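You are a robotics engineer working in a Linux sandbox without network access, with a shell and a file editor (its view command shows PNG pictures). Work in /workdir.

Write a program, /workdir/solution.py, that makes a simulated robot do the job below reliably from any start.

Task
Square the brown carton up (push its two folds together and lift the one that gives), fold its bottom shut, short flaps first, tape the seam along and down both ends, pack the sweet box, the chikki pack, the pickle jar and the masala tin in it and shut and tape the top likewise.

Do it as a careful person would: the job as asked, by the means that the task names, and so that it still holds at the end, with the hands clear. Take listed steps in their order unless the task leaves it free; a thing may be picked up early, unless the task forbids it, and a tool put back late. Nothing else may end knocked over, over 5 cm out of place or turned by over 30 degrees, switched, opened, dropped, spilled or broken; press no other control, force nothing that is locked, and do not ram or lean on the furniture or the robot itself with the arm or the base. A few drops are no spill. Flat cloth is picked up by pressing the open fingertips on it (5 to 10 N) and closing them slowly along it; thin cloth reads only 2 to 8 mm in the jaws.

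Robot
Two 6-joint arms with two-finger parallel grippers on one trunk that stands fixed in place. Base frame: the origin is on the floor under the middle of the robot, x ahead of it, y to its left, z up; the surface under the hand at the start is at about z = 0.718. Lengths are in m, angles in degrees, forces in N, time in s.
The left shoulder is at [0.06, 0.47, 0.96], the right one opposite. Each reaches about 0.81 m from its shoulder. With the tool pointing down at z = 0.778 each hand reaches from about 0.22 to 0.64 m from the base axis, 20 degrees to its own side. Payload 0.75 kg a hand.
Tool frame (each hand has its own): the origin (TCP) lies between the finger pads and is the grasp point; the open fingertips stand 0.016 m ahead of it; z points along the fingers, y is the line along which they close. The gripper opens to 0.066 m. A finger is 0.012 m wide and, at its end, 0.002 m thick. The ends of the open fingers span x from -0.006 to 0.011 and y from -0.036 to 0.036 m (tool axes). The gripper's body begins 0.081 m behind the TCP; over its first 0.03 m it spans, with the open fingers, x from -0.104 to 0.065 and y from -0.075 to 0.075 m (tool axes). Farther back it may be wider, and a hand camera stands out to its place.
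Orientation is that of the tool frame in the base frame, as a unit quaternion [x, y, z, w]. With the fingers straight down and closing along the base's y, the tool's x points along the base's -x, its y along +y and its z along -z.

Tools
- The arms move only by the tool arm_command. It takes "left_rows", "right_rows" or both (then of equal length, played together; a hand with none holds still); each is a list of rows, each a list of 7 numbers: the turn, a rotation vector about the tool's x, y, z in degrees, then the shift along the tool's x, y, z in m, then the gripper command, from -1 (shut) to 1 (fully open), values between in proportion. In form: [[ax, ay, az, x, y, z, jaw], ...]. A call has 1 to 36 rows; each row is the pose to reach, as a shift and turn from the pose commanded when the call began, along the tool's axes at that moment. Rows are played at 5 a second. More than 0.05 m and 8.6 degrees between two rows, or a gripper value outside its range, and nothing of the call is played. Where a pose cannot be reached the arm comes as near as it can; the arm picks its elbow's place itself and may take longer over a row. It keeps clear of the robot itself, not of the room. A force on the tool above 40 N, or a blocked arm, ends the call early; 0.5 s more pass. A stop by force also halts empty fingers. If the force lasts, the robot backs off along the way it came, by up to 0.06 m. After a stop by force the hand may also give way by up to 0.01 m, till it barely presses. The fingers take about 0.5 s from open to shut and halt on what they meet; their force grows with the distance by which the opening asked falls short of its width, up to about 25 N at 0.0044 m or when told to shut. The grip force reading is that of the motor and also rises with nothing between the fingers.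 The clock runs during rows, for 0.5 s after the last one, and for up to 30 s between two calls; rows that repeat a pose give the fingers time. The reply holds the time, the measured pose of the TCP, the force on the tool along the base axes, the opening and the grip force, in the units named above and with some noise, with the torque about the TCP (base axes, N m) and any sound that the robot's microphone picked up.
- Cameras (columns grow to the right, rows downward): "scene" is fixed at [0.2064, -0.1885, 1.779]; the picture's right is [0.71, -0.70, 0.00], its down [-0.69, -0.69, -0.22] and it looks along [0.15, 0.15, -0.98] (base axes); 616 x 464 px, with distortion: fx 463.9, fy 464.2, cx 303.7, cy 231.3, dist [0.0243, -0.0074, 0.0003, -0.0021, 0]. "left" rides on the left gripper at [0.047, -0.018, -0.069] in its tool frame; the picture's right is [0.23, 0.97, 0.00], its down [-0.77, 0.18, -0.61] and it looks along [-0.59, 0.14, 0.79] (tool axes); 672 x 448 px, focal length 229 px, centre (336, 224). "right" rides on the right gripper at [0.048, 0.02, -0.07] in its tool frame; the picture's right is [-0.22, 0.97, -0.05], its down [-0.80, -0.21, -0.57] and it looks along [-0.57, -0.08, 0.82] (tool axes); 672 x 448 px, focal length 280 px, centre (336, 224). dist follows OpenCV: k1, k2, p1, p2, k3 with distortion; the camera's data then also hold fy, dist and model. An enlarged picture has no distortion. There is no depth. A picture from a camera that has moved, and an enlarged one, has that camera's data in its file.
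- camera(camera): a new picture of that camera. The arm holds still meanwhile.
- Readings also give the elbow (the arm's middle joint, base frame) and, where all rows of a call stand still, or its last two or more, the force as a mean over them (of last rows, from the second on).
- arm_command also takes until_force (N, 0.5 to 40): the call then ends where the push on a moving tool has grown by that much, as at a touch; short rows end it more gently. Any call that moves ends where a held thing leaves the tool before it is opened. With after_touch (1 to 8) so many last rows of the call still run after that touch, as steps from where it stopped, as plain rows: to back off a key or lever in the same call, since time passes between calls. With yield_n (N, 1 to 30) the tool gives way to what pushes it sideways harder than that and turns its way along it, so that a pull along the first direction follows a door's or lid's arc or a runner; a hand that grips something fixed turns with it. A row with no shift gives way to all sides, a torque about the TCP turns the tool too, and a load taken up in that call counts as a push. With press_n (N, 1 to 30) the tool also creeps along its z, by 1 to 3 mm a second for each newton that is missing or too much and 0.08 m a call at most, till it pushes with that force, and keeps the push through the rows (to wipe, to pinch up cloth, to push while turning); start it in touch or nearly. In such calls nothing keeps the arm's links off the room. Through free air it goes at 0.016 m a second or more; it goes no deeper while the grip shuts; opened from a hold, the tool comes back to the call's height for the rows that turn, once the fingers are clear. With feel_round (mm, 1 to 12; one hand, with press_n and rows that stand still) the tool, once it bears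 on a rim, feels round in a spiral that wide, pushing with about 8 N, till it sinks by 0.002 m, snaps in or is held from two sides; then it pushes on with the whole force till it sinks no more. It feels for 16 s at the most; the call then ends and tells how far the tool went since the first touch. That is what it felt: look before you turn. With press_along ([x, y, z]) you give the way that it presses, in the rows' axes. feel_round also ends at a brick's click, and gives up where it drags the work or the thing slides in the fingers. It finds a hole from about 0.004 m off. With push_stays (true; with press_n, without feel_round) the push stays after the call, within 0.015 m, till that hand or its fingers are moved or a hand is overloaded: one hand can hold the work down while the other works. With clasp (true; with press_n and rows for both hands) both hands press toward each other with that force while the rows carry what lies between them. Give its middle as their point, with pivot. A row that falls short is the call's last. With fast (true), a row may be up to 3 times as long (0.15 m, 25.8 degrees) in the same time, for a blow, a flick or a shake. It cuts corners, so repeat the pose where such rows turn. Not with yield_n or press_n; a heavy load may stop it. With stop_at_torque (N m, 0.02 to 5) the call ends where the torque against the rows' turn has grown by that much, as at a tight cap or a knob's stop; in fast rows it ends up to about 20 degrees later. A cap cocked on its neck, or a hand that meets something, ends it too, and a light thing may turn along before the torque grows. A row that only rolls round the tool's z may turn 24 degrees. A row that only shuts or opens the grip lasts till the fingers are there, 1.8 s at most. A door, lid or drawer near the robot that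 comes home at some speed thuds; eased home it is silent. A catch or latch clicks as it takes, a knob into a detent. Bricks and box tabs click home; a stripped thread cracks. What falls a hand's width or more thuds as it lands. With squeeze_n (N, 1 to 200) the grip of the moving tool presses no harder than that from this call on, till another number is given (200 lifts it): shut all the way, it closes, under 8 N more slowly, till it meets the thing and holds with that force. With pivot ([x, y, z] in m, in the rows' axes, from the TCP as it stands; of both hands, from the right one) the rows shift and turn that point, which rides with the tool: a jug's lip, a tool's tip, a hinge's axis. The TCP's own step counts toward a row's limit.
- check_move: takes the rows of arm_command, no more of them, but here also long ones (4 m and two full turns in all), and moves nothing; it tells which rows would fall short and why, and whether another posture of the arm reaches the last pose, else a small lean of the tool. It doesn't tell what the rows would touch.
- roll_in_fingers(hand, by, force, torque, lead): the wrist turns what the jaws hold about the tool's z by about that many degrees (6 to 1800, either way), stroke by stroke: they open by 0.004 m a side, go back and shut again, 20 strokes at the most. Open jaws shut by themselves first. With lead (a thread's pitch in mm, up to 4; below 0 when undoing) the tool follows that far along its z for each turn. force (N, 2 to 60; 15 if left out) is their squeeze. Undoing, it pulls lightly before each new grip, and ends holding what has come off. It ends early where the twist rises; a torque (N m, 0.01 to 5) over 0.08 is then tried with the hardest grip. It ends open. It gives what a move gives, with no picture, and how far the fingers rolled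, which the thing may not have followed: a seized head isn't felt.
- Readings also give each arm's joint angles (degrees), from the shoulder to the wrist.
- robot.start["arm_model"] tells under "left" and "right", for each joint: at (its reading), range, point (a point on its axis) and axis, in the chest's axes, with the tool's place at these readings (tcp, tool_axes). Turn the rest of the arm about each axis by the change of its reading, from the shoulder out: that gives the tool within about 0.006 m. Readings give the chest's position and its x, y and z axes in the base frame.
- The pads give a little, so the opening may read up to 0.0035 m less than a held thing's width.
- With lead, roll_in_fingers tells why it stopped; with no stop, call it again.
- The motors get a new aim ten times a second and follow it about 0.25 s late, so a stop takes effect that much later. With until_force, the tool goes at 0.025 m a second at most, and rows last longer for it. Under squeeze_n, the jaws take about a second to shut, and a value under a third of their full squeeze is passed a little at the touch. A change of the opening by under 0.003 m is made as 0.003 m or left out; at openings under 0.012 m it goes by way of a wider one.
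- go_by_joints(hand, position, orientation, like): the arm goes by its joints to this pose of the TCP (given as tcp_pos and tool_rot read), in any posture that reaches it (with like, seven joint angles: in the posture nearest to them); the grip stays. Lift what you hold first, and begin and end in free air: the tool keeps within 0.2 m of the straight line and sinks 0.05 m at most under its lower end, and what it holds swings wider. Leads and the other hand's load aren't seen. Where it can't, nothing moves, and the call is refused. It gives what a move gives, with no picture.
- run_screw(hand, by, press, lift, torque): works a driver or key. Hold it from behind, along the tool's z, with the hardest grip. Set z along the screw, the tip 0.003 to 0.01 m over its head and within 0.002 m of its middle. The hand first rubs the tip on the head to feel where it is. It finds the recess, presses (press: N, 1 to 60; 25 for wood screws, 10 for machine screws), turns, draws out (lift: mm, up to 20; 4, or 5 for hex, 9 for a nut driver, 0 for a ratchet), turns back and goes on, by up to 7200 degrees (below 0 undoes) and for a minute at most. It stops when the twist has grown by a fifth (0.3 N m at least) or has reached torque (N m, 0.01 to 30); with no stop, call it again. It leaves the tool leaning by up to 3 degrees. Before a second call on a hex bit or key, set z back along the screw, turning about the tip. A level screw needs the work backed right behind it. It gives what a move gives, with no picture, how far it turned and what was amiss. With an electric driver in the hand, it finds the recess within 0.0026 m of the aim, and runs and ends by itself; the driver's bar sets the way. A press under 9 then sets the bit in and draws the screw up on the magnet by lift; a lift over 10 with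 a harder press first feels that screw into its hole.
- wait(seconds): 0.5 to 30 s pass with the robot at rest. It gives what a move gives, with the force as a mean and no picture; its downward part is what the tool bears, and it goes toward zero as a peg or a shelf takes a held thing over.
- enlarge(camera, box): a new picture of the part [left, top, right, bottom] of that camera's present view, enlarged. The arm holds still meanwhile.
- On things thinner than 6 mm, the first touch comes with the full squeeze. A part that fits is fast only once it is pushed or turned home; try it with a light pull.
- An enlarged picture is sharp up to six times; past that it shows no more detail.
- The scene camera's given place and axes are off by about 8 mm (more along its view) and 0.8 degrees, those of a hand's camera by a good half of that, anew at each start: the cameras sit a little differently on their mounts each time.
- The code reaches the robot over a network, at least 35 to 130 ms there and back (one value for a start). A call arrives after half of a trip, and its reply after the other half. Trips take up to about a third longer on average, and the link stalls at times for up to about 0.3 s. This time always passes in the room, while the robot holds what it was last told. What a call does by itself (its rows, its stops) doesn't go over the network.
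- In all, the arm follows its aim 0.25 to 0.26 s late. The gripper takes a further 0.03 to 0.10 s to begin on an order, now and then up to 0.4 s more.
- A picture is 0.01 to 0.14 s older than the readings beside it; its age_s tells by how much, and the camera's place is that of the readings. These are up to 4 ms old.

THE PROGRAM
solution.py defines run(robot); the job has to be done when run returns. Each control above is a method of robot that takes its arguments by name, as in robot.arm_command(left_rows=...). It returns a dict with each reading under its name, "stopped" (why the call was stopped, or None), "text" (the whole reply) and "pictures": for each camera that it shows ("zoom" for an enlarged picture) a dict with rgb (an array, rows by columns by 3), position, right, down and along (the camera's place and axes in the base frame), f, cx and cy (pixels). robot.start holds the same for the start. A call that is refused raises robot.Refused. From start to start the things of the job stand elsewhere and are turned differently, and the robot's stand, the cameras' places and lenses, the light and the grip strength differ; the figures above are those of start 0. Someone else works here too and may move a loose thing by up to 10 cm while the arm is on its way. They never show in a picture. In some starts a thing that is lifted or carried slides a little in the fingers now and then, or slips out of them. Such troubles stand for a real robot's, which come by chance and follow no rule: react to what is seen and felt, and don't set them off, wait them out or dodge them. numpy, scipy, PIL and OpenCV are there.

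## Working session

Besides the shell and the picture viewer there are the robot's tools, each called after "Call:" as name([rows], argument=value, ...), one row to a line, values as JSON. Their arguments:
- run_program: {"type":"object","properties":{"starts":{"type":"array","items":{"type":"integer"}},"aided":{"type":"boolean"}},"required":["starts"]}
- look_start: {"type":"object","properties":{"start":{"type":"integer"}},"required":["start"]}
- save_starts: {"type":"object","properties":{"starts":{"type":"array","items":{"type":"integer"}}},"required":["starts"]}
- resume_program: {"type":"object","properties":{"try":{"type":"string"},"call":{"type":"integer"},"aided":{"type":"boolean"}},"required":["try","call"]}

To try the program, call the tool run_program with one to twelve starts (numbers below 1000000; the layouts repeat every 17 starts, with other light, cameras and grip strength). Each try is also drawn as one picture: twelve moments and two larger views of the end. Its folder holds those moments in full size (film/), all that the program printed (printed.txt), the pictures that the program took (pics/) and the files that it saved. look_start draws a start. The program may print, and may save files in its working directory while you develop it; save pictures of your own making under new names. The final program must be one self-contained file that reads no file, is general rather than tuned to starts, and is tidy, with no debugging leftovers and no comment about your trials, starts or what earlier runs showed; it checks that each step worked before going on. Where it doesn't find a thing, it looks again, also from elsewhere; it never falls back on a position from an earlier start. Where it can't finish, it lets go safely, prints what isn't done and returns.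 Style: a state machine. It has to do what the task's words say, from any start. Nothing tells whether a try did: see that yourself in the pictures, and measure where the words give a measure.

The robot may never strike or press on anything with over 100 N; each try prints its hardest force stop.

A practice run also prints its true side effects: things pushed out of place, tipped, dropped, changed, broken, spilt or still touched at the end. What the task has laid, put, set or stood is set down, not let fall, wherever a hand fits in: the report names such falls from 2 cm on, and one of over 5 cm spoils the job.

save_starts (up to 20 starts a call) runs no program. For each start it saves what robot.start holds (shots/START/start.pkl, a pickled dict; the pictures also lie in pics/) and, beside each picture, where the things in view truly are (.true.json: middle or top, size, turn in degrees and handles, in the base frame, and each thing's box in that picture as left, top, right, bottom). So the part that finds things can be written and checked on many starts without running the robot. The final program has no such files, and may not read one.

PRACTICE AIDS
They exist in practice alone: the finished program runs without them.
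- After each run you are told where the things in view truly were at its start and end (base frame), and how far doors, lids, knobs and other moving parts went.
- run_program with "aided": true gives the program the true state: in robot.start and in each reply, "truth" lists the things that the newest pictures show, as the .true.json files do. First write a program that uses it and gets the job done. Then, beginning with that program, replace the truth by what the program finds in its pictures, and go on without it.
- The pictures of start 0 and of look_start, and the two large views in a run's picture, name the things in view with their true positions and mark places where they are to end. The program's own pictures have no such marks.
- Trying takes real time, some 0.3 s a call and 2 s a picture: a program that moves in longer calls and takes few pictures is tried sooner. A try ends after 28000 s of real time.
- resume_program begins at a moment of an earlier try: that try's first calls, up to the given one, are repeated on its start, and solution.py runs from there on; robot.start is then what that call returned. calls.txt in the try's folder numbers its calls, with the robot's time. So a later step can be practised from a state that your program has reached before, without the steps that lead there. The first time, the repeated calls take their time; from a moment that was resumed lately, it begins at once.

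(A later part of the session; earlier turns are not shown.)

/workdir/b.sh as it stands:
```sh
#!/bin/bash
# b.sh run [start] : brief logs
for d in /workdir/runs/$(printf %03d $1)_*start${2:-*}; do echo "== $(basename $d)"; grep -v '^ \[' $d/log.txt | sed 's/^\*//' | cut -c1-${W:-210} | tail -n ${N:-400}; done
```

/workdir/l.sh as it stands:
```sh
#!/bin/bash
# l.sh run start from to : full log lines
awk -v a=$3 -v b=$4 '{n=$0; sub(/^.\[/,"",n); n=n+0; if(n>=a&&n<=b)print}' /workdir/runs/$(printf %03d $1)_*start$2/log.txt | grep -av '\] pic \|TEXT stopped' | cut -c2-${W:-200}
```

```bash
cd /workdir && sed -n 1,330p src/job.py
```

```text
# ---------------------------------------------------------------- loose things

GUN = 'tape gun'
GUN_BLOCKS = [block((-0.054, 0.054), (-0.054, 0.054), (0, 0.058)), block((-0.19, -0.05), (-0.037, -0.016), (0, 0.046)),
              block((0.04, 0.118), (-0.073, -0.02), (0, 0.058))]
GUN_GRASP = placed(lean(EX, 46, True), (0.004, 0, 0.006), (-0.069, -0.0265, 0.018))
GUN_BRACED = placed(lean(EX, 39, True), (0.004, 0, 0.006), (-0.0715, -0.0265, 0.018))  # its tail rests against the hand
ROLLER = vec(0.1055, -0.061, 0.029)
FLAT_SPOT, STAND_SPOT = vec(0.43, -0.07, -90), vec(0.39, -0.04, -90)
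BOTTOM_SPOT, PACK_SPOT, TOP_SPOT = vec(0.38, -0.09, -15), vec(0.385, 0.03, -20), vec(0.402, -0.075, -20)
SEARCH_SPOTS = ((0.45, 0.2), (0.55, -0.15), (0.45, -0.5), (0.45, 0.45))


def is_round(name):
    return GOODS[name][0] == GOODS[name][1]


def apart(A, B, distance, angle):
    return any(np.greater(gap(A, B), (distance, angle)))


def rim_points(shapes):
    """Points along the footprints of upright blocks."""
    return np.vstack([np.linspace(shape[i], shape[j], 4, endpoint=False) for shape in shapes for i, j in ((0, 2), (2, 6), (6, 4), (4, 0))])


def hover(T, table):
    """From where the hand's camera sees what is to be grasped at T."""
    return shifted(T, 0.03 * T[:3, 0] * (1, 1, 0) + (table + 0.11 - apply(T, TIP)[2]) * EZ)


class Bench:
    """The goods and the tape gun: finding, taking, moving and setting them down."""

    def __init__(self, body, eyes):
        self.body, self.eyes = body, eyes
        self.frames, self.halves = {}, {}
        self.load = self.hand = self.hold = self.first_hold = None
        self.gun_home = None
        self.open_carton = [box_of(part) for part in Carton(PACK_SPOT, 90, ON_BOTTOM, (-77, 0, -77, 0), (90,) * 4).parts(TABLE)]

    def shapes(self, name, frame):
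        return [apply(frame, b) for b in GUN_BLOCKS] if name == GUN else [corners((frame, self.halves[name]))]

    def note(self, name, frame):
        self.frames[name] = frame
        self.body.things[name] = [box_of(shape) for shape in self.shapes(name, frame)]

    def clear_of(self, skip):
        """The floor plan's distances from all things but these."""
        return distance_plan([corners(box) for name, boxes in self.body.things.items() if name not in skip for box in boxes])

    def spot(self, name, *views, rough=False):
        """Note where these views show a thing; whether they do. A rough look only overrules what is plainly out of date."""
        before = self.frames.get(name)
        if name == GUN:
            frame = self.eyes.find_gun(views)
        else:
            frame, half = self.eyes.find_good(name, views[0], None if before is None else before[:3, 3]) or (None, None)
            if frame is not None:
                self.halves[name] = (half + self.halves.get(name, half)) / 2
                if before is not None and is_round(name):
                    frame[:3, :3] = before[:3, :3]
                elif before is not None and frame[:3, 0] @ before[:3, 0] < 0:
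                    frame = frame @ upright(0, 0, 0, 180)
        if frame is not None and (before is None or not rough or apart(before, frame, 0.025, 12)):
            self.note(name, frame)
        return frame is not None

    def seek(self, names, hands):
        """Find things anew; these hands may move for it."""
        spots = [vec(*xy, self.body.table) for xy in SEARCH_SPOTS]
        if names == [GUN]:
            spots.sort(key=lambda at: at[1])
        for view in self.eyes.search(hands, spots):
            names = [name for name in names if not self.spot(name, view, rough=True)]
            if not names:
                return
        raise Trouble(f'the {names[0]} is not to be found')

    def reach_for(self, name, hand, hold, opening=OPEN):
        """Put the open fingers round a thing, looking on the way whether it is still there."""
        body = self.body

        def look():
            before = self.frames[name]
            if not self.spot(name, self.eyes.shot(hand), *([self.eyes.shot('scene')] if name == GUN else [])):
                self.seek([name], [hand])
            if apart(before, self.frames[name], 0.012, 6):
                raise Trouble(f'the {name} has been moved')
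            return self.frames[name] @ hold

        T = self.frames[name] @ hold
        body.grip(opening, hand)
        body.travel(hand, raised(T, 0.1) if name == GUN else hover(T, body.table), [raised(T, 0.05), T])
        T = look()
        body.travel(hand, raised(T, 0.045), [T])
        body.settle(hand)
        T = blend(T, look(), 0.5)
        if gap(body[hand].aim, T)[0] > 0.06:
            body.travel(hand, raised(T, 0.045), [T])
        for height in (0.011, 0):
            body.move(**{hand: raised(T, height)}, speed=0.04)
            if body[hand].tool[2, 3] - T[2, 3] > height + 0.006:
                raise Trouble(f'the fingers did not get round the {name}')
        body.settle(hand, within=0.003)

    def take(self, name, hand, hold):
        """Grasp a thing and lift it."""
        body, arm = self.body, self.body[hand]
        if name == GUN:
            width, squeeze, weight, balls = 0.021, 200, 3.0, vec((-0.01, -0.01, 0.029, 0.065), (0.09, -0.05, 0.029, 0.04))
        else:
            x, y, z = self.halves[name]
            width, squeeze, weight, balls = 2 * y, 10, 1.5, vec(*[(k * (x - y), 0, 0, math.hypot(y, z)) for k in (0, -1, 1)])
        self.reach_for(name, hand, hold)
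        body.grip(0, hand, squeeze=squeeze)
        if abs(arm.width - width) > 0.009:
            raise Trouble(f'the {name} is not in the jaws')
        self.load, self.hand = name, hand
        self.hold = self.first_hold = GUN_BRACED if name == GUN else hold
        del body.things[name]
        arm.held = np.c_[apply(inv(self.hold), balls[:, :3]), balls[:, 3]]
        arm.weight = (weight, arm.held[0, :3])
        body.move(**{hand: raised(arm.aim, 0.03)}, speed=0.03)
        body.move(**{hand: raised(arm.aim, 0.03)})

    def check_hold(self):
        """See how the load sits in the fingers now."""
        name = self.load
        if self.body[self.hand].width < 0.012:
            raise Trouble(f'the {name} has slipped out')
        if name == GUN:
            looks = [(GUN_RED, red_map), ([GUN_ROLL], roll_map)]
        elif name in COLOURS:
            looks = [([coloured_part(name, 2 * self.halves[name])], COLOURS[name])]
        else:
            return
        hold = self.eyes.find_held(self.hand, looks, self.first_hold, self.hold)
        if hold is not None:
            self.hold = hold

    def release(self, frame, opening=OPEN):
        arm = self.body[self.hand]
        arm.weight, arm.held = (0.0, TIP), np.zeros((0, 4))
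        self.note(self.load, frame)
        self.load = None
        self.body.grip(opening, self.hand)

    def set_down(self, frame):
        """Carry the load to a place on the table and let go of it there."""
        body, hand = self.body, self.hand
        body.travel(hand, raised(frame @ self.hold, 0.05), [frame @ self.hold])
        self.check_hold()
        T = frame @ self.hold
        body.move(**{hand: raised(T, 0.015)}, settle=0.002)
        body.move(**{hand: raised(T, -0.001)}, speed=0.02)
        self.release(frame)
        body.move(**{hand: raised(T, 0.07)})

    def grasp(self, name, turn, tilt, offset=0.0, side=0):
        """The tool's pose in the frame of one of the goods."""
        depth = 0.015 if name == 'chikki pack' else 0.019
        return upright(0, 0, 0, turn) @ placed(rot(EX, side) @ lean(EX, 90 - tilt), TIP, (offset, 0, self.halves[name][2] - depth))

    def grasps(self, name):
        turns, sides = (range(0, 360, 30), (0,)) if is_round(name) else ((0, 180), (0, 14, -14, 25, -25))
        return (self.grasp(name, turn, tilt, -0.0005 * tilt * (not is_round(name)), side) for side in sides for tilt in (0, 15, 30, -15, 42) for turn in turns)

    def within_reach(self, name):
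        """Whether the left hand will get at the thing once the open carton stands there."""
        return any(self.graspable(name, 'left', hold, self.frames[name], -0.002, (*GOODS, 'carton'), self.open_carton) for hold in self.grasps(name))

    def graspable(self, name, hand, hold, frame, margin=0.002, skip=(), also=()):
        T, table = frame @ hold, self.body.table
        if max(box[0][2, 3] for box in self.body.things['carton']) < table + 0.02:
            skip = (*skip, 'carton')
        first, elbow = (raised(T, 0.1), 50) if name == GUN else (hover(T, table), np.interp(margin, (0.002, 0.01), (30, 44)))
        return self.body.can(hand, [first, raised(T, 0.05), T], (name, *skip), margin, also, elbow)

    def packing_grasp(self, name, frame, margin=0.002, skip=()):
        """A grasp from above with which the left hand can take the thing from beside the open carton, or None."""
        if is_round(name):
            out = heading(frame[:3, 3] - shoulder('left')) - heading(frame[:3, 0])
            holds = [self.grasp(name, out + turn, 10) for turn in sorted(range(-150, 151, 30), key=abs)]
        else:
            holds = sorted((self.grasp(name, turn, 0, 0.013) for turn in (0, 180)), key=lambda hold: (frame @ hold)[:3, 0] @ (0.5, -1, 0))
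        return next((hold for hold in holds if self.graspable(name, 'left', hold, frame, margin, (*skip, 'carton'), self.open_carton)), None)

    def footprint(self, name):
        return drum(self.halves[name][0], (0,), n=12) if name != GUN and is_round(name) else rim_points(self.shapes(name, np.eye(4)))

    def stands_in(self, name, zone):
        return plan_at(distance_plan(zone), apply(self.frames[name], self.footprint(name))).min() < 0.002

    def plan_move(self, name, zone, to_pack, skip=()):
        """A hand, a grasp and a place out of the zone, best one to pack the thing from; else a place nearer to the left hand."""
        here = self.frames[name]
        places = block(np.arange(0.24, 0.76, 0.012), np.arange(-0.1, 0.6, 0.012), (0,) if is_round(name) else range(0, 360, 30))
        frames = np.array([upright(x, y, self.body.table + self.halves[name][2], yaw) for x, y, yaw in places])
        rims = np.einsum('nij,kj->nki', frames[:, :3, :3], self.footprint(name)) + frames[:, None, :3, 3]
        free, outside, inside = (plan_at(plan, rims).min(1) for plan in (self.clear_of((name, *skip)), distance_plan(zone), self.eyes.inside))
        beside = plan_at(distance_plan(map(corners, self.open_carton)), places)
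        far = np.linalg.norm(places[:, :2] - shoulder('left')[:2], axis=1)
        safe = (free > 0.025) & (inside > 0.012)
        cost = (0.1 * np.linalg.norm(places[:, :2] - here[:2, 3], axis=1) + np.maximum(far, 0.56)
                - np.minimum(free, 0.035) - np.minimum(outside, 0.02) - np.minimum(inside, 0.025))
        nearer = far < np.linalg.norm((here[:3, 3] - shoulder('left'))[:2]) - 0.03
        goals = (('left', (outside > 0.01) & (beside > 0.05) & (far < 0.61), cost, True),
                 ('left', (outside > 0.01) & (far < 0.72) & (not to_pack), cost, False),
                 ('right', nearer, 0.5 * far + cost, False))
        for hand, allowed, order, final in goals:
            ranked = frames[safe & allowed][np.argsort(order[safe & allowed])]
            holds = [hold for hold in self.grasps(name) if self.graspable(name, hand, hold, here, skip=skip)]
            for hold in holds[::len(holds) // 10 + 1]:
                for frame in (*ranked[:40], *ranked[40::len(ranked) // 200 + 1]):
                    if is_round(name):
                        swing = heading(frame[:3, 3] - shoulder(hand)) - heading(here[:3, 3] - shoulder(hand))
                        frame = pose(frame[:3, 3], rot(EZ, swing) @ here[:3, :3])
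                    if self.graspable(name, hand, hold, frame, 0.006, skip, self.open_carton * (hand == 'left' and not final)):
                        if not final or self.packing_grasp(name, frame, 0.01, skip) is not None:
                            return hand, hold, frame
        return None

    def move_aside(self, name, zone, to_pack=False):
        """Move one of the goods out of the zone; whether there was a way to."""
        plan = self.plan_move(name, zone, to_pack)
        if plan:
            self.take(name, *plan[:2])
            self.set_down(plan[2])
        return bool(plan)

    def make_way(self, name, zone, to_pack=False):
        """Move one of the goods that keep this one from being moved; whether there was a way to."""
        others = [other for other in GOODS if other in self.frames and other != name]
        for group in [*([other] for other in others), others]:
            if plan := self.plan_move(name, zone, to_pack, group):
                needed = [drum(0.11, (0,), self.frames[name][:2, 3]), drum(0.09, (0,), plan[2][:2, 3])]
                if any(self.stands_in(other, needed) and self.move_aside(other, zone + needed) for other in group):
                    return True
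        return False

    def gun_handy(self, frame, zone, margin):
        return plan_at(zone, apply(frame, self.footprint(GUN))).min() > margin and all(
            self.graspable(GUN, 'right', GUN_GRASP, frame @ upright(0, 0, 0, turn), margin) for turn in np.linspace(-400, 400, 5) * margin)

    def slide_gun(self, goals):
        """Slide the gun by its handle to the first of these places to which there is a way."""
        body, here, room = self.body, self.frames[GUN], self.clear_of([GUN])
        holds = [placed(rot(EX, side) @ lean(EX, dip, flipped), TIP, (-0.085, -0.0265, 0.02))
                 for side in (0, 12, -12) for dip in (90, 110) for flipped in (False, True)]
        holds = [hold for hold in holds if self.graspable(GUN, 'right', hold, here, 0.006)]
        least = min(plan_at(room, rim_points(self.shapes(GUN, here))).min(), 0.012)
        for goal in goals:
            for hold in holds:
                way = [blend(here @ hold, goal @ hold, t) for t in np.linspace(0, 1, 9)]
                rims = np.vstack([rim_points(self.shapes(GUN, T @ inv(hold))) for T in way])
                if plan_at(room, rims).min() >= least and body.can('right', [raised(way[0], 0.1), *way, raised(way[-1], 0.07)], [GUN]):
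                    self.reach_for(GUN, 'right', hold, 0.05)
                    body.grip(0, 'right', squeeze=12)
                    if self.gun_home is None:
                        self.gun_home = self.frames[GUN]
                    body.move(right=way[-1], speed=0.05, spin=20)
                    self.note(GUN, goal)
                    body.grip(0.05, 'right')
                    body.move(right=raised(way[-1], 0.07))
                    if not self.spot(GUN, self.eyes.shot('right'), self.eyes.shot('scene')):
                        self.seek([GUN], ['right'])
                    return
        raise Trouble('there is no way to slide the tape gun')

    def make_gun_handy(self, zone):
        """Slide the gun out of the zone to where it can be taken for taping, if it has to be; whether it was slid."""
        here, zone = self.frames[GUN], distance_plan(zone)
        if self.gun_handy(here, zone, 0.004):
            return False
        goals = [upright(x, y, self.body.table, yaw) for x, y, yaw in block(np.arange(0.38, 0.66, 0.02), np.arange(-0.66, -0.38, 0.02), range(-40, 70, 10))]
        goals.sort(key=lambda goal: np.dot(gap(here, goal), (1, 0.0015)))
        self.slide_gun(goal for goal in goals if self.gun_handy(goal, zone, 0.018))
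        return True


# ---------------------------------------------------------------- the job

SQUARING_ZONE = [block((-0.17, 0.265), (-0.133, 0.133), (0,)), block((-0.25, 0.405), (-0.085, 0.085), (0,))]
STANDING_ZONE = [apply(upright(x, y, 0, yaw), block((-a, a), (-b, b), (0,)))
                 for x, y, yaw in (BOTTOM_SPOT, PACK_SPOT, TOP_SPOT) for a, b in ((0.13, 0.11), (0.18, 0.045), (0.05, 0.225))]
WATCH = vec(50, -38, 125, 0, 58, 0)
SLOTS = {'sweet box': (-0.01, 0.0), 'chikki pack': (0.056, 0.0), 'pickle jar': (-0.002, 0.032), 'masala tin': (-0.002, -0.032)}
MM = 0.001
SHUT = 72
STEPS = ['square the carton', 'tape the bottom', *(f'pack the {name}' for name in GOODS), 'tape the top', 'put the tape gun back']
MOST_VISITS, MOST_TROUBLES = 16, 14


def at_flap(side, angle, radius):
    """A point on a long flap that is folded in by an angle, in the rim's frame."""
    return vec(0, side * ((WIDE + BOARD) / 2 - radius * sind(angle)), radius * cosd(angle))


def on_seam(x, y, z, dip):
    """The left hand with its fingertips side by side along the seam, in the rim's frame."""
    return placed(lean(-EY, dip, True), TIP_BACK, vec(x, y, z) * MM)


def gun_at(x, z, pitch):
    """The gun upright over the seam with its roller at x, z, in the rim's frame."""
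    return placed(rot(EY, pitch) @ np.column_stack([unit(EX - EZ), unit(EX + EZ), -EY]), ROLLER, vec(x, 0, z) * MM)


class Job:
    """The states of the job. Each begins with a look, checks its own outcome and returns the next state."""

    def __init__(self, robot):
        self.body = Body(robot)
        self.eyes = Eyes(self.body)
        self.bench = Bench(self.body, self.eyes)
        self.carton = self.site = self.packing = None
        self.done = []
        self.patching = False
        self.visits = collections.Counter()

    # -- looking at the carton

    @property
    def frame(self):
        return self.carton.frame(self.body.table)
```

```bash
cd /workdir && sed -n 330,946p src/job.py
```

```text
    @property
    def unpacked(self):
        return [name for name in GOODS if f'pack the {name}' not in self.done]

    def expect(self, carton=None):
        self.carton = carton or self.carton
        self.body.things['carton'] = [box_of(part) for part in self.carton.parts(self.body.table)]

    def glance(self, *hands):
        """Find the carton with the scene camera and these hands' cameras."""
        carton = self.carton
        views = [self.eyes.zoom(carton.parts(self.body.table).mean((0, 1)), 0.27), *map(self.eyes.shot, hands)]
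        self.eyes.find_carton(views, carton, {0: 4, ON_BOTTOM: 8, ON_FLAPS: 12}[carton.rim])
        self.expect()
        return views

    def inspect(self):
        """Stand back and find the carton."""
        self.expect()
        for h in HANDS:
            self.body.travel(h, WATCH)
        self.body.grip(OPEN, *HANDS)
        return self.glance(*HANDS)

    def approach(self, opening, **ways):
        """Bring hands to the starts of their ways, and make sure that the carton has stayed put meanwhile."""
        self.body.grip(opening, *ways)
        for h, way in ways.items():
            self.body.travel(h, way[0], way[1:])
        self.body.settle(*ways)
        now = copy.copy(self.carton)
        self.eyes.find_carton([self.eyes.zoom(self.frame[:3, 3], 0.3)], now, 3)
        if not now.near(self.carton.place, 0.015, 6):
            raise Trouble('the carton has been moved')

    def both(self, opening, stance, steps, speed=0.035):
        """Both hands in step from either side; stance(side, *step) is a pose and a push in the rim's frame."""
        K = self.frame
        if opening is not None:
            self.approach(opening, **{h: [K @ stance(SIDE[h], *step)[0] for step in steps] for h in HANDS})
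            steps = steps[1:]
        for step in steps:
            goals = {}
            for h in HANDS:
                T, push = stance(SIDE[h], *step)
                goals[h] = K @ T
                self.body.bear(h, K[:3, :3] @ push)
            self.body.move(**goals, speed=speed, spin=22)

    def look_round(self, count):
        """Pictures of the flat carton from postures of both arms that differ as much as can be."""
        body, views = self.body, {h: [] for h in HANDS}
        for h in HANDS:
            choice, tour = self.eyes.viewpoints(h, apply(self.frame, (WIDE / 2, 0, 0)), 0.26, 0.45, 80), [REST]
            for _ in range(count):
                tour.append(max(choice, key=lambda q: min(np.linalg.norm((q - p) * (1.5, 1.5, 1, 1, 1, 0.5)) for p in tour)))
            tour = tour[1:]
            while tour:
                body.travel(h, tour.pop(int(np.argmin([np.abs(q - body[h].goal).max() for q in tour]))))
                views[h].append(self.eyes.shot(h))
            self.eyes.park(h)
        return views

    # -- getting ready

    def survey(self):
        """Find how the arms and cameras truly stand, and where everything is."""
        body, eyes = self.body, self.eyes
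        body.things = {'unknown': [(pose((0.5, 0, 0.75)), vec(0.5, 1, 0.05)), (pose((0.82, 0, 0.85)), vec(0.2, 0.7, 0.15))]}
        eyes.park(*sorted(HANDS, key=lambda h: -abs(body[h].tool[1, 3])))
        scene = eyes.shot('scene')
        flat = eyes.find_flat(itertools.chain([scene], eyes.search(HANDS, [vec(0.42, y, body.table) for y in (-0.15, 0.1)])))
        self.carton = Carton(flat, 2.1)
        eyes.balance([scene], flat)
        views = self.look_round(8)
        for h in HANDS:
            eyes.balance(views[h], flat)
            eyes.fit_mount(h, views[h])
        flat = eyes.calibrate([scene, *views['left'], *views['right']], flat)
        body.things = {'leaflet': [eyes.find_leaflet(scene)], 'unknown': body.things['unknown'][:1]}
        for q in eyes.viewpoints('left', vec(0.45, 0.42, body.table), 0.3, 0.42, 2)[:2]:
            body.travel('left', q)
            views['left'].append(eyes.shot('left'))
        eyes.find_table([scene, *views['left'], *views['right']])
        self.expect(Carton(flat, 2.1))
        self.bench.seek(list(GOODS), HANDS)
        if not self.bench.spot(GUN, scene, *views['right']):
            self.bench.seek([GUN], HANDS)
        del body.things['unknown']
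        return self.clear_table

    def flat_way(self):
        """The flat carton's frames on the way to a spot that keeps off the gun and the leaflet, and the zone needed for squaring it there."""
        middle, room = pose((WIDE / 2, 0, 0)), distance_plan(map(corners, self.body.things['leaflet']))
        if self.site is None:
            sites = [upright(FLAT_SPOT[0], FLAT_SPOT[1] + left, self.body.table, FLAT_SPOT[2]) for left in np.linspace(0, 0.07, 8)]
            self.site = next((T for T in sites if not self.bench.stands_in(GUN, [apply(T, shape + 0.015 * EX) for shape in SQUARING_ZONE])), sites[4])
        for back in (0, 0.01, 0.02, 0.03, 0.04):
            way = [blend(self.frame @ middle, shifted(self.site, -back * EX) @ middle, t) @ inv(middle) for t in np.linspace(0, 1, 9)]
            swept = [apply(T @ middle, block((-0.19, 0.19), (-0.133, 0.133), (0, 0.01))) for T in way]
            if plan_at(room, rim_points(swept[2:])).min() > 0.015:
                break
        return way, swept + [apply(way[-1], shape) for shape in SQUARING_ZONE]

    def make_room(self, zone):
        """Move one thing that is in the zone or out of reach, if there is one; whether there was."""
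        bench = self.bench
        amiss = [name for name in self.unpacked if bench.stands_in(name, zone) or not bench.within_reach(name)]
        if not amiss:
            return bench.make_gun_handy(zone)
        first = self.unpacked[0]
        if bench.packing_grasp(first, bench.frames[first], -0.002, GOODS) is None and bench.move_aside(first, zone, True):
            return True
        if any(move(name, zone) for move in (bench.move_aside, bench.make_way) for name in amiss):
            return True
        raise Trouble(f'there is no way to move the {amiss[0]} aside')

    def clear_table(self):
        """Move the goods and the gun out of the way of the carton and the hands."""
        if self.make_room(STANDING_ZONE + self.flat_way()[1]):
            self.bench.seek(self.unpacked, HANDS)
            return self.clear_table
        return self.slide_flat

    def slide_flat(self):
        """Slide the flat carton under the fingertips to where both hands can work on it."""
        body = self.body
        self.inspect()
        way = self.flat_way()[0]
        if self.carton.near(vec(*way[-1][:2, 3], FLAT_SPOT[2]), 0.012, 4):
            return self.calibrate

        def touch(hand, frames, spots):
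            out = unit((apply(inv(frames[4]), -shoulder(hand) + 2 * frames[4][:3, 3])) * (1, 1, 0))
            for dip, spot in itertools.product((90, 75, 60), spots):
                poses = [F @ placed(lean(out, dip), TIP_FRONT, (*spot, 0.0085 + 0.01 * spot[0])) for F in frames]
                poses = [raised(poses[0], 0.05), *poses, raised(poses[-1], 0.05)]
                if plan_at(self.eyes.inside, poses[1][:3, 3]) > 0.04 and body.can(hand, poses, ['carton']):
                    return poses
            return None

        ways = {h: touch(h, way, [(u, v) for v in (0, -0.04, 0.04, -0.09, 0.09)]) for h, u in zip(HANDS, (-0.07, 0.2))}
        if not all(ways.values()):
            shift = apply(way[-1], (WIDE / 2, 0, 0)) - apply(way[0], (WIDE / 2, 0, 0))
            ways = {'right': touch('right', [shifted(way[0], shift * t) for t in np.linspace(0, 0.7, 9)], [(WIDE / 2, 0), (WIDE / 2, 0.04)])}
            if not ways['right']:
                raise Trouble('the flat carton is out of reach')
        self.approach(OPEN, **ways)
        body.move(**{h: way[1] for h, way in ways.items()}, speed=0.04)
        for h in ways:
            body.bear(h, -3 * EZ)
        body.move(**{h: way[1:2] + way[1:-1] for h, way in ways.items()}, speed=0.05, spin=12)
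        for h in ways:
            body.bear(h)
        body.move(**{h: way[-1] for h, way in ways.items()})
        self.carton.place[:] = vec(*way[-1][:2, 3], FLAT_SPOT[2]) if len(ways) == 2 else self.carton.place + np.r_[0.7 * shift[:2], 0]
        self.inspect()
        return self.clear_table

    def calibrate(self):
        """Refine the arms' and cameras' fit where the work is done."""
        views = self.look_round(6)
        scene = self.eyes.zoom(apply(self.frame, (WIDE / 2, 0, 0)), 0.27)
        self.expect(Carton(self.eyes.calibrate([scene, *views['left'], *views['right']], self.carton.place), 2.1))
        return self.square

    # -- squaring

    def square(self):
        """The left hand stops one fold; the right one pushes the other toward it and lifts it, past square, as card springs back."""
        body = self.body
        self.inspect()
        if self.carton.opening > 72:
            self.done.append('square the carton')
            return self.stand_up
        F = self.frame
        u = F[:3, 0]

        def stop(dip):
            return F @ placed(lean(EX, dip), TIP_BACK, (-LONG / 2 - 0.004, 0, 0.0104 * cosd(dip)))

        def fold(angle):
            return vec(LONG / 2 + BOARD + WIDE * cosd(angle), 0, BOARD + WIDE * sind(angle))

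        def squeeze(angle, force, at):
            body.bear('left', u * force - 3 * EZ, TIP_BACK)
            body.bear('right', -unit(F[:3, :3] @ (fold(angle) + (LONG / 2, 0, -BOARD))) * force, at)

        def over_fold(angle):
            return F @ placed(axes(-EX * cosd(78) - EZ * sind(78), -EX), hook, fold(angle))

        def under_fold(dip, out):
            return F @ placed(lean(-EX, dip), TIP_BACK, fold(max(self.carton.opening - 3, 1.4)) + out * EX)

        hook, flat = vec(0.004, -0.0337, 0.004), self.carton.opening < 28
        left = stop(84 if flat else 38)
        ways = {'left': [shifted(left, 0.04 * EZ - 0.012 * u), shifted(left, 0.003 * EZ - 0.01 * u), raised(left, 0.003), stop(38)]}
        if flat:
            ways['right'] = [raised(under_fold(64, 0.012), 0.04), under_fold(64, 0.01), under_fold(60, -0.002), under_fold(50, -0.004)]
        self.approach(OPEN, **ways)
        body.move(**{h: way[1] for h, way in ways.items()}, speed=0.04, settle=0.0015)
        body.move(**{h: way[2] for h, way in ways.items()}, speed=0.03)
        body.bear('left', -3 * EZ)
        body.move(left=left)
        if flat:
            hard = 9 + 2 * self.visits['square']
            for force, angle, dip, up, left_dip in ((5, 2, 50, 5, 84), (hard, 2, 50, 5, 84), (hard, 5, 50, 5, 84), (hard, 9, 52, 5, 84),
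                                                    (hard - 2, 14, 56, 6, 84), (7, 22, 64, 7, 84), (5, 35, 75, 9, 84), (4, 50, 85, 11, 70),
                                                    (3, 70, 90, 12, 52), (2, 85, 95, 12, 40), (2, 95, 95, 12, 38),
                                                    (0, 80, 90, 12, 38), (0, 65, 90, 12, 38), (0, 50, 90, 12, 38)):
                flank = TIP_BACK + vec(-0.294, 0, -0.956) * up * MM
                squeeze(angle, force, flank)
                body.move(left=stop(left_dip), right=F @ placed(lean(-EX, dip), flank, fold(angle)), speed=0.01 + 0.0008 * angle)
            body.move(right=[shifted(body['right'].aim, 0.03 * u - 0.02 * EZ), shifted(body['right'].aim, 0.04 * u + 0.04 * EZ)])
            self.expect(Carton(self.carton.place, 38))
            body.travel('right', WATCH)
            self.glance('right')
            if self.carton.opening < 28:
                raise Trouble('the fold did not give')
        F, now = self.frame, self.carton.opening
        way = [shifted(over_fold(now), 0.02 * u + 0.04 * EZ), shifted(over_fold(now), 0.01 * u), over_fold(now)]
        body.travel('right', way[0], [*way[1:], over_fold(90), over_fold(130)])
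        body.move(right=way[1:], speed=0.05)
        for angle in np.linspace(now, 88, 4)[1:]:
            squeeze(angle, 2.5, hook)
            body.move(left=stop(38), right=over_fold(angle), speed=0.06)
        body.bear('right', -2 * u - 8 * EZ, hook)
        body.move(right=[over_fold(88)] * 3)
        body.bear('left')
        body.move(left=[shifted(stop(38), 0.06 * EZ - 0.02 * u), F @ placed(lean(EX, 45), TIP, (-0.2, 0, 0.1)), F @ placed(lean(EX, 60), TIP, (-0.3, 0, 0.13))])
        for force, angles in ((5, (100, 110, 120, 130)), (15, (130, 130, 130)), (4, (120, 110, 100, 90, 80))):
            body.bear('right', -force * EZ - 2 * u * (force < 10), hook)
            body.move(right=[over_fold(angle) for angle in angles], speed=0.05)
        body.bear('right')
        body.move(right=raised(over_fold(70), 0.045), speed=0.03)
        self.expect(Carton(self.carton.place, 82))
        return self.square

    def pinch(self, hand='right'):
        self.body.grip(0, hand)
        if not 0.001 < self.body[hand].width < 0.012:
            raise Trouble('the flap is not in the jaws')

    def stand_up(self):
        """Take the tube by its upper long bottom flap and stand it on its top flaps."""
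        body, yaw = self.body, self.carton.place[2]
        u, v = self.frame[:3, :2].T
        wall = pose(self.carton.parts(body.table)[2].mean(0), np.column_stack([u, -EZ, v]))
        inward = rot(EZ, 28) @ v
        way = [placed(axes(inward * cosd(dip) - EZ * sind(dip), -EZ), TIP, wall[:3, 3] - (LONG_RIM + FLAP) * v + inward * depth + up * EZ)
               for depth, dip, up in ((-0.035, 42, 0.03), (0, 30, 0), (0.03, 20, 0), (0.055, 3, 0))]
        goal = STAND_SPOT[:2] + (WIDE / 2, -0.01)
        swing = [pose((*(wall[:2, 3] * (1 - s) + goal * s), body.table + z), rot(EZ, yaw * (1 - s) + STAND_SPOT[2] * s) @ rot(EX, -90 - tip)) @ inv(wall) @ way[-1]
                 for tip, s, z in ((0, 0, 0.17), (15, 0.1, 0.2), (30, 0.3, 0.215), (45, 0.5, 0.22), (60, 0.7, 0.21), (75, 0.9, 0.185), (90, 1, 0.16), (90, 1, 0.13))]
        self.approach(0.04, right=way + swing)
        body.move(right=way[1:], speed=0.05)
        self.pinch()
        body.bear('right', EZ, vec(0, 0, 0.06))
        body.move(right=swing[:-1], speed=0.07, spin=25)
        self.expect(Carton(STAND_SPOT, 180 - self.carton.opening, ON_FLAPS))
        body.move(right=swing[-1], speed=0.03)
        body.bear('right')
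        body.grip(0.04, 'right')
        body.move(right=swing[-1] @ pose((0, 0, -0.08)))
        return self.fold_bottom_shorts

    def carry_by_flap(self, spot):
        """Pinch an upright long flap and set the carton down on a spot."""
        body, pinched = self.body, placed(lean(EX, 90), TIP, at_flap(-1, 0, 0.02))
        here, there = self.frame @ pinched, upright(spot[0], spot[1], self.frame[2, 3], spot[2]) @ pinched
        way = [raised(here, 0.085), here, raised(here, 0.008), raised(there, 0.008), there, raised(there, 0.085)]
        self.approach(0.04, right=way)
        body.move(right=here, speed=0.05)
        self.pinch()
        body.move(right=way[2:5], speed=0.05)
        self.carton.place[:] = spot
        body.grip(0.04, 'right')
        body.move(right=way[5])

    # -- folding

    def crease(self):
< truncated lines 285-329 >
...  if self.carton.longs.max() > -55:
            return self.spread_longs
        self.carton.shorts_bent = True
        self.both(OPEN, stance, [(-22, 100, 0), (-22, 54, 0), (0, 55, 3), (23, 50, 3), (40, 33, 4), (46, 12, 5), (44, -5, 5), (36, -27, 5)])
        for h in HANDS:
            self.body.bear(h, -3 * EZ)
        self.crease()
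        self.carton.place[:] = TOP_SPOT
        self.both(None, stance, [(36, -27, 0)])
        self.body.grip(OPEN, *HANDS)
        self.both(None, stance, [(40, 0, 0), (40, 60, 0)], 0.06)
        return self.fold_longs

    def fold_longs(self):
        """Scoop both long flaps shut; the left hand then holds both down."""
        body = self.body
        self.inspect()
        if not self.carton.longs_bent and not self.carton.near(BOTTOM_SPOT, 0.02, 6):
            self.carry_by_flap(BOTTOM_SPOT)
            return self.fold_longs

        def stance(side, angle, radius, dip, force):
            along = max(angle, -28)
            return (placed(lean(-side * EY, dip, True), TIP_FRONT if angle < dip else TIP_BACK, at_flap(side, angle, radius * MM)),
                    -force * vec(0, side * cosd(along), sind(along)))

        widest = self.carton.longs.min()
        steps = [(-72, 60, 48, 3), (-50, 57, 48, 4), (-28, 57, 42, 4), (0, 57, 25, 4), (30, 57, 25, 3), (60, 57, 25, 3), (80, 56, 25, 4), (90, 52, 25, 8)]
        if widest < -45:
            steps = [(-90, 110, 45, 0), (-105, 85, 45, 0), (-92, 62, 45, 0)] + steps
        else:
            steps = [(widest - 28, 72, 28, 0), (widest - 4, 57, 25, 0)] + [step for step in steps if step[0] > widest + 10]
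        self.carton.longs_bent = True
        self.both(OPEN, stance, steps)
        K = self.frame
        body.bear('left', -3 * EZ)
        body.move(left=[K @ on_seam(0, 15, 6, 23), K @ on_seam(-30, -10, 6, 21)], speed=0.03)
        body.bear('left', -10 * EZ)
        body.move(left=K @ on_seam(-30, -10, 2, 23), speed=0.03)
        body.bear('right')
        body.move(right=shifted(body['right'].aim, K[:3, :3] @ (0, -0.05, 0.07)))
        self.carton.longs[:] = 90
        self.expect()
        body.travel('right', WATCH)
        self.glance('right')
        if self.carton.longs.min() < SHUT:
            raise Trouble('the long flaps are not shut')
        return self.take_gun

    # -- taping

    def take_gun(self):
        self.bench.make_gun_handy(STANDING_ZONE)
        self.bench.take(GUN, 'right', GUN_GRASP)
        return self.tape

    def roll(self, x, z, pitch, push=(0, 0), **options):
        """Bring the gun's roller to x, z (mm) in the rim's frame, pushing along these two axes."""
        K, hold = self.frame, self.bench.hold
        self.body.bear('right', K[:3, :3] @ (push[0], 0, push[1]), apply(inv(hold), ROLLER))
        self.body.move(right=K @ gun_at(x, z, pitch) @ hold, speed=0.02 if any(push) else 0.05, spin=20, **options)

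    def lay(self, stations, push):
        """Roll along one face. The tape is heard to unwind; where it is not, aim anew and press harder."""
        body, silent = self.body, 1
        for index, (x, z, pitch) in enumerate(stations):
            for attempt in range(2 if self.patching else 3):
                body.sounds = ''
                if attempt or not index:
                    off = vec(x, z) - 6 * unit(push)
                    self.roll(*off, pitch)
                    self.bench.check_hold()
                    self.roll(*off, pitch, settle=0.0015)
                self.roll(x, z, pitch, np.multiply(push, 1 + 0.15 * attempt))
                if 'rip' not in body.sounds:
                    self.roll(x, z, pitch, np.multiply(push, 1.25 + 0.15 * attempt))
                silent = 0 if 'rip' in body.sounds else silent + 1
                if silent < 1 + (push[0] == 0):
                    break

    def tape(self):
        """Up the far end, along the seam and down the near end, where tilting the gun cuts the tape."""
        body, K = self.body, self.frame
        body.travel('right', K @ gun_at(150, 60, 20) @ self.bench.hold,
                    [K @ gun_at(*step) @ self.bench.hold for step in ((140, -45, 42), (104, 14, 33), (-104, 14, 22), (-126, -46, -12))])
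        self.roll(150, 10, 25)
        self.roll(145, -42, 42)
        self.bench.check_hold()
        self.lay([(126, -42, 42), (126, -21, 41), (126, -2, 38)], (-11, 0))
        for step in ((136, -2, 38), (132, 26, 30), (104, 26, 33)):
            self.roll(*step)
        seam = [(x, 14, min(33, 29 + x / 15)) for x in np.linspace(101, -107, 11)]
        self.lay(seam[:4], (0, -8))
        body.bear('left')
        body.move(left=[K @ on_seam(-30, -5, 15, 25), K @ on_seam(-30, 50, 15, 30)], speed=0.04)
        body.bear('left', -10 * EZ)
        body.move(left=K @ on_seam(-30, 50, 2, 35), speed=0.03)
        self.lay(seam[4:], (0, -8))
        for step in ((-106, 26, 20), (-136, 26, -10), (-136, -10, -20)):
            self.roll(*step)
        self.lay([(-126, -11, -20), (-126, -32, -14), (-126, -48, -10)], (8, 0))
        body.sounds = ''
        for pitch in range(-10, 31, 5):
            self.roll(-126, -47, pitch, (8, 0))
            if 'snap' in body.sounds:
                break
        for step in ((-145, -46, 10), (-160, 0, 15), (-160, 60, 25)):
            self.roll(*step)
        body.bear('left')
        body.move(left=shifted(body['left'].aim, (0, 0.05, 0.06)))
        self.bench.set_down(self.bench.frames[GUN])
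        return self.check_tape

    def bare_places(self, view):
        """How many places along the seam and down both ends show no tape."""
        body, K = self.body, self.frame
        contrasts = [*tape_contrast(view, K, [(x, 0, 0) for x in np.linspace(-0.1, 0.1, 11)])]
        for h, side in SIDE.items():
            places = [(-side * (LONG / 2 + BOARD), 0, z) for z in (-0.013, -0.027, -0.044)]
            middle = apply(K, places[1])
            choice = self.eyes.viewpoints(h, middle, 0.16, 0.28, 100)
            choice.sort(key=lambda q: side * K[:3, 0] @ unit((body[h].tool_at(q) @ body[h].mount)[:3, 3] - middle))
            body.travel(h, min(choice[:6], key=lambda q: np.abs(q - WATCH).sum(), default=WATCH))
            contrasts += [*tape_contrast(self.eyes.shot(h), K, places)]
            body.travel(h, WATCH)
        return sum(contrast < 0.13 for contrast in contrasts)

    def check_tape(self):
        """With the hands off, the flaps have to stay shut under an unbroken strip; else tape once more."""
        view, bottom = self.inspect()[0], self.carton.rim == ON_FLAPS
        if self.carton.longs.min() < SHUT:
            return self.fold_longs
        if not self.bare_places(view):
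            self.done.append('tape the bottom' if bottom else 'tape the top')
        elif not self.patching:
            self.patching = True
            return self.fold_longs
        self.patching = False
        return self.turn_over if bottom else self.finish

    # -- packing

    def turn_over(self):
        """Clasp the carton between both hands and roll it over on to its bottom."""
        body = self.body
        self.bench.seek(self.unpacked, ['left'])
        if self.make_room(STANDING_ZONE):
            return self.turn_over
        self.inspect()
        start, goal = raised(self.frame, -0.09), upright(*PACK_SPOT[:2], body.table + 0.091, PACK_SPOT[2])
        aloft = [raised(T, body.table + z - T[2, 3]) for T, z in ((start, 0.17), (goal, 0.18))]
        wall = WIDE / 2 + BOARD
        steps = [(start, 0, 0, 0.032), (start, 0, 0, 0.005), (start, 0, 0, 0), *((blend(*aloft, k / 12), -15 * k, 0, 0) for k in range(13)),
                 (raised(goal, 0.015), -180, 25, 0), (goal, -180, 25, 0), (goal, -180, 25, 0.025)]
        ways = {h: [T @ pose(R=rot(EY, roll)) @ placed(axes(-s * EY * cosd(dip) + EZ * sind(dip), s * EZ), TIP - 0.015 * s * EY, s * (wall + off) * EY)
                    for T, roll, dip, off in steps] for h, s in SIDE.items()}
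        self.approach(0.03, **ways)
        for part, force, options in ((slice(1, 2), 0, dict(speed=0.04, settle=0.002)), (slice(2, 3), 6, dict(speed=0.01)),
                                     (slice(3, -2), 6, dict(speed=0.05, spin=20)), (slice(-2, -1), 6, dict(speed=0.02)), (slice(-1, None), 0, dict(speed=0.03))):
            for h in HANDS:
                body.bear(h, -SIDE[h] * force * start[:3, 1])
            body.move(**{h: way[part] for h, way in ways.items()}, **options)
        self.expect(Carton(PACK_SPOT, 180 - self.carton.opening, ON_BOTTOM, lower=(90, 93, 90, 93)))
        return self.spread_longs

    def spread_longs(self):
        """Bend the long top flaps out and down, out of the way of the packing hand."""
        self.inspect()
        if self.carton.longs.max() < -60:
            return self.pack
        if not self.carton.longs_bent and not self.carton.near(PACK_SPOT, 0.012, 5):
            self.carry_by_flap(PACK_SPOT)
            return self.spread_longs

        def stance(side, angle, radius, dip, force):
            return placed(lean(-side * EY, dip, True), TIP, at_flap(side, angle, radius * MM)), force * vec(0, side * cosd(angle), sind(angle))

        self.carton.longs_bent = True
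        self.both(OPEN, stance, [(14, 105, 70, 0), (25, 55, 70, 0), (-10, 55, 72, 6), (-35, 55, 75, 6), (-60, 55, 80, 6), (-80, 55, 80, 6),
                                 (-100, 55, 80, 6), (-115, 55, 75, 6), (-130, 55, 73, 6), (-145, 55, 70, 6),
                                 (-120, 55, 75, 0), (-90, 55, 80, 0), (-60, 55, 80, 0), (-35, 120, 75, 0)], 0.04)
        self.carton.longs[:] = -77
        return self.spread_longs

    def slot(self, name):
        """The two packs lie on the bottom and the jar and tin stand on the sweet box, clear of the short flaps' swing."""
        x, y = SLOTS[name]
        return x, y, 0.005 + (2 * self.bench.halves['sweet box'][2] if is_round(name) else 0.002 * (x > 0.03))

    def is_packed(self, name):
        """Whether the thing is seen in the carton."""
        x, y, floor = self.slot(name)
        self.body.travel('left', self.frame @ placed(np.column_stack([EY, EX, -EZ]), TIP, (x / 2, 0.035, 0.055)))
        self.body.grip(OPEN, 'left')
        for look in (lambda: self.eyes.shot('left'), lambda: self.inspect()[0]):
            found = self.eyes.find_good(name, look(), apply(self.frame, (x, y, 0)), floor)
            if found and (np.abs(apply(inv(self.frame), found[0][:3, 3])[:2]) < (LONG / 2, WIDE / 2)).all():
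                return True
        return False

    def pack(self):
        """Put the next of the goods in its place, until it is seen in the carton."""
        bench = self.bench
        if self.packing in self.unpacked and self.is_packed(self.packing):
            del bench.frames[self.packing]
            self.done.append(f'pack the {self.packing}')
        if not self.unpacked:
            return self.fold_top_shorts
        self.inspect()
        bench.seek(self.unpacked, ['left'])
        bench.open_carton = self.body.things['carton']
        names, zone = [name for name in self.unpacked if not is_round(name)] or self.unpacked, list(self.carton.parts(self.body.table))
        for name in names:
            hold = bench.packing_grasp(name, bench.frames[name])
            if hold is not None:
                self.put_in(name, hold)
            if hold is not None or bench.move_aside(name, zone, True):
                return self.pack
        if not any(bench.make_way(name, zone, True) for name in names):
            raise Trouble(f'the {names[0]} is out of reach')
        return self.pack

    def put_in(self, name, hold):
        body, bench = self.body, self.bench
        x, y, floor = self.slot(name)
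        base = raised(self.frame, bench.halves[name][2] - ON_BOTTOM)

        def held_at(share, y, z):
            return base @ pose((x * share, y, z), rot(EY, -14 * (x > 0.03)) @ rot(EZ, -heading(hold[:3, 1]))) @ bench.hold

        bench.take(name, 'left', hold)
        self.packing = name
        body.travel('left', held_at(0.5, 0.04, 0.15), [held_at(1, y, floor)])
        bench.check_hold()
        body.move(left=held_at(0.75, y / 2, 0.127), settle=0.0015)
        body.move(left=[held_at(0.75, y, floor + 0.065), held_at(0.75, y, floor + 0.045), held_at(1, y, floor + 0.035)], speed=0.05, settle=0.002)
        body.move(left=held_at(1, y, floor), speed=0.025)
        bench.release(base @ upright(x, y, floor, -90), min(body['left'].width + 0.008, OPEN))
        body.move(left=held_at(1, y, floor + 0.03), speed=0.04)
        body.move(left=[held_at(0.75, y, floor + 0.045), held_at(0.75, y / 2, 0.127), held_at(0.5, 0.04, 0.15)])

    # -- ending

    def finish(self):
        """Put the gun back where it was found, and take the hands away."""
        bench = self.bench
        if bench.gun_home is not None and apart(bench.frames[GUN], bench.gun_home, 0.02, 10):
            bench.slide_gun([blend(bench.gun_home, bench.frames[GUN], t) for t in (0, 0.05, 0.1)])
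            return self.finish
        self.done.append('put the tape gun back')
        self.eyes.park(*HANDS)
        return None

    def let_go(self):
        """Set down what is carried, open the hands and draw them back."""
        body, bench = self.body, self.bench
        for h in HANDS:
            body.bear(h)
            if bench.load and bench.hand == h and body[h].width < 0.012:
                bench.release(bench.frames[bench.load])
            if not (bench.load and bench.hand == h):
                body.grip(max(0.045, body[h].width), h)
        for h in HANDS[::-1]:
            T = body[h].aim
            if body.room(h, body[h].goal) < 0.02:
                ways = [shifted(T, 0.05 * unit(way)) for way in (-T[:3, 2], EZ - T[:3, 2] + 1e-3, EZ, shoulder(h) - T[:3, 3])]
                paths = [path for path in (body[h].follow([blend(T, way, k / 5) for k in range(1, 6)], body[h].goal) for way in ways) if path]
                if paths:
                    body.play({h: max(paths, key=lambda path: sum(body.room(h, q) for q in path))})
        if bench.load:
            bench.set_down(bench.frames[bench.load])

    def step(self, state):
        """Run one state and return the next. After trouble, let go and take the work up again where that can be done."""
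        self.visits[state.__name__] += 1
        if self.visits[state.__name__] > MOST_VISITS:
            return None
        try:
            return state()
        except (Trouble, self.body.robot.Refused) as trouble:
            print(f'{state.__name__}: {trouble}')
            self.visits['trouble'] += 1
        for _ in range(3):
            try:
                self.let_go()
                break
            except (Trouble, self.body.robot.Refused) as trouble:
                print(f'letting go: {trouble}')
        fallback = {self.stand_up: self.square, self.take_gun: self.fold_longs, self.tape: self.fold_longs, self.calibrate: self.slide_flat}
        return fallback.get(state, state) if self.visits['trouble'] < MOST_TROUBLES else None
```

```bash
cd /workdir && sed -n 612,662p src/job.py; W=230 ./b.sh 76 253 | tail -17; echo; W=260 ./l.sh 76 253 641 662 | sed 's/BBF=90?\? //; s/FBF=90?\? //; s/LBF=9.?\? //; s/RBF=9.?\? //; s/BTF=-7.?\? //; s/FTF=-7.?\? //'
```

```text
    def crease(self):
        """Each hand pinches a short flap against its wall, so that it springs back no farther than level."""
        self.body.grip(0, *HANDS)
        widths = [self.body[h].width for h in HANDS]
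        self.carton.shorts[:] = 95
        if not all(0.0045 < width < 0.011 for width in widths):
            raise Trouble('a short flap was not creased')

    def fold_bottom_shorts(self):
        """Draw both short flaps down by their edges, which keeps the soft tube from shearing."""
        self.inspect()
        if not self.carton.near(STAND_SPOT, 0.04, 12):
            self.carry_by_flap(STAND_SPOT)
            return self.fold_bottom_shorts
        if self.carton.shorts.min() > 58:
            return self.crease_bottom_shorts

        def stance(side, inward, up, dip, force):
            return placed(lean(side * EX, dip), TIP_FRONT, (side * (inward * MM - 0.112), 0, up * MM - 0.004)), -force * EZ

        self.carton.shorts_bent = True
        self.both(OPEN, stance, [(-12, 105, -17, 0), (22, 89, -17, 0), (42, 76, -17, 4), (58, 58, -17, 4), (68, 40, -10, 4), (72, 24, 3, 4),
                                 (66, 12, 12, 4), (55, 2, 20, 5), (45, -2, 30, 5), (42, -10, 38, 6), (37, -18, 46, 7), (30, -24, 55, 8),
                                 (24, -28, 62, 8), (40, 0, 45, 2), (40, 30, 35, 0), (30, 70, 30, 0), (0, 110, 40, 0)])
        self.carton.state[3], self.carton.shorts[:] = 90, 75
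        return self.fold_bottom_shorts

    def crease_bottom_shorts(self):
        def stance(side, inward, up, force):
            return placed(axes(EY * sind(10) - EZ * cosd(10), -EX), TIP, (side * (inward * MM - 0.112), 0.026, up * MM - 0.004)), -force * EZ

        self.inspect()
        self.both(0.045, stance, [(-35, 70, 0), (14, 45, 0), (14, 20, 0), (14, -10, 3), (10, -22, 3), (3, -27, 3)], 0.045)
        self.crease()
        self.body.grip(0.045, *HANDS)
        self.both(None, stance, [(14, -10, 0), (14, 45, 0), (-35, 70, 0)], 0.06)
        return self.fold_longs

    def fold_top_shorts(self):
        """The outer finger of each hand folds a short flap in and down until the jaws can crease it."""
        def stance(side, inward, up, force):
            return (placed(lean(-side * EY, min(68, 71 - up / 5)), TIP, (side * (inward * MM - 0.112 - OPEN / 2), 0.005 * side, up * MM - 0.004)),
                    unit(side * up * EX - inward * EZ) * force)

        self.inspect()
        if self.carton.longs.max() > -55:
            return self.spread_longs
        self.carton.shorts_bent = True
        self.both(OPEN, stance, [(-22, 100, 0), (-22, 54, 0), (0, 55, 3), (23, 50, 3), (40, 33, 4), (46, 12, 5), (44, -5, 5), (36, -27, 5)])
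        for h in HANDS:
            self.body.bear(h, -3 * EZ)
[605] #27 pack t=1102
[608]   in p180 pickle jar (1 32) true ('(-1 32 -41)', 4)
[612]   see8 p181 (378 32) [-21  88 -78   0 -78   0] s0.92 err(0 0 0) max3 | BBF=90 BTF=-78 FBF=90? FTF=-77 LBF=90? LW=87? RBF=90
[623]   reach masala tin left (396 368) tilt 10
[642] #28 pack t=1162
[645]   in p193 masala tin (1 -34) true ('(-1 -35 -50)', 4)
[645] #29 fold_top_shorts t=1165
[649]   see8 p194 (378 32) [-21  87 -78   0 -78   0] s0.93 err(0 0 0) max3 | BBF=90 BTF=-78 FBF=90? FTF=-77 LBF=90? LW=87? RBF=90
[661] !! fold_top_shorts: a short flap was not creased ['fold_top_shorts:1872', 'crease:1827']
[665] #30 fold_top_shorts t=1195
[671]   see8 p198 (376 33) [-21  87 -77  94 -78  95] s0.92 err(-0 0 0) max3 | BBF=90 BTF=-78 FBF=90? FTF=-77 LBF=90? LTF=93 LW=87? RBF=90 RTF=94
[683] !! fold_top_shorts: a short flap was not creased ['fold_top_shorts:1872', 'crease:1827']
[687] #31 fold_top_shorts t=1230
[693]   see8 p202 (375 34) [-20  87 -77  94 -78  95] s0.92 err(-0 -0 1) max4 | BBF=90 BTF=-78 FBF=90? FTF=-77 LBF=90? LTF=98 LW=87? RBF=90 RTF=100
[706] !! fold_top_shorts: a short flap was not creased ['fold_top_shorts:1872', 'crease:1827']
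[710] #32 fold_top_shorts t=1267
[710] undone 2

[641] put_in L(364 2 95)e(-1 -0 -2)w58F(-1 1 -7) C(378 32 783) y160 t90 LW=87 
[642] put_in L(390 68 178)e(-1 -1 1)w58F(14 -16 1) C(378 32 783) y160 t90 LW=87 
[642] #28 pack t=1162
[643] is_packed L(389 66 168)e(-1 1 -1)w58F(-14 19 -3) C(378 32 783) y160 t90 LW=87 
[644] is_packed L(388 66 168)e(-1 1 -1)w66F(-12 17 -3) C(378 32 783) y160 t90 LW=87 
[645]   in p193 masala tin (1 -34) true ('(-1 -35 -50)', 4)
[645] #29 fold_top_shorts t=1165
[646] inspect L(238 244 351)e(-0 -0 -1)w66F(5 -7 7) C?(378 32 783) y160 t90 LW=87? 
[649]   see8 p194 (378 32) [-21  87 -78   0 -78   0] s0.93 err(0 0 0) max3 | LW=87? RBF=90
[650] approach L(225 97 207)e(1 2 -3)w66F(-7 11 1) C?(378 32 783) y160 t90 LW=87? 
[651] approach R(533 -34 209)e(-0 -2 -1)w66F(-17 -12 -2) C(378 32 783) y160 t90 LW=87 
[652] approach L(222 95 209)e(-1 0 -0)w66F(-8 8 -1) R(533 -31 210)e(0 0 -0)w66F(-18 -14 -1) C(378 32 783) y160 t90 LW=87 
[653]   see3 p197 (378 32) [-21] s0.96 err(-0 0 0) max3 | LW=87 RBF=90
[654] both L(224 95 166)e(0 0 2)w66F(-4 9 2) R(533 -31 164)e(0 0 0)w66F(-20 -16 -2) C(378 32 783) y160 t90 LW=87 
[655] both L(244 88 166)e(-0 0 1)w66F(-12 11 0) R(513 -24 166)e(1 -0 1)w66F(24 16 -1) C(378 32 783) y160 t90 LTF=11 LW=87 RTF=12 
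[656] both L(264 81 159)e(-1 1 -1)w66F(-13 11 -0) R(496 -18 160)e(5 -2 0)w66F(22 14 -0) C(378 32 783) y160 t90 LTF=26 LW=87 RTF=29 
[657] both L(282 75 143)e(0 1 0)w66F(-11 12 2) R(475 -11 140)e(-0 -1 -3)w66F(-10 -14 2) C(378 32 783) y160 t90 LTF=57 LW=87 RTF=55 
[658] both L(290 72 120)e(3 1 -2)w66F(-5 10 5) R(466 -8 116)e(-3 -0 -6)w66F(-13 -15 3) C(378 32 783) y160 t90 LTF=86 LW=87 RTF=81 
[659] both L(289 72 103)e(3 0 -2)w66F(6 -4 8) R(468 -8 98)e(-3 0 -7)w66F(1 4 8) C(378 32 783) y160 t90 LTF=106 LW=87 RTF=102 
[660] both L(277 76 80)e(-1 1 -3)w66F(6 -3 8) R(478 -13 79)e(-0 -1 -4)w66F(-16 -12 6) C(378 32 783) y160 t90 LTF=133 LW=87 RTF=134 
[661] crease L(277 76 79)e(-1 1 -4)w7F(-1 1 3) R(476 -11 75)e(-2 0 -8)w13F(0 2 3) C(377 32 783) y160 t90 LTF=164 LW=87 RTF=172 
[661] !! fold_top_shorts: a short flap was not creased ['fold_top_shorts:1872', 'crease:1827']
[662] let_go L(277 76 79)e(-1 1 -4)w45F(2 -3 2) C(377 32 783) y160 t90 LTF=164 LW=87 RTF=145 
```

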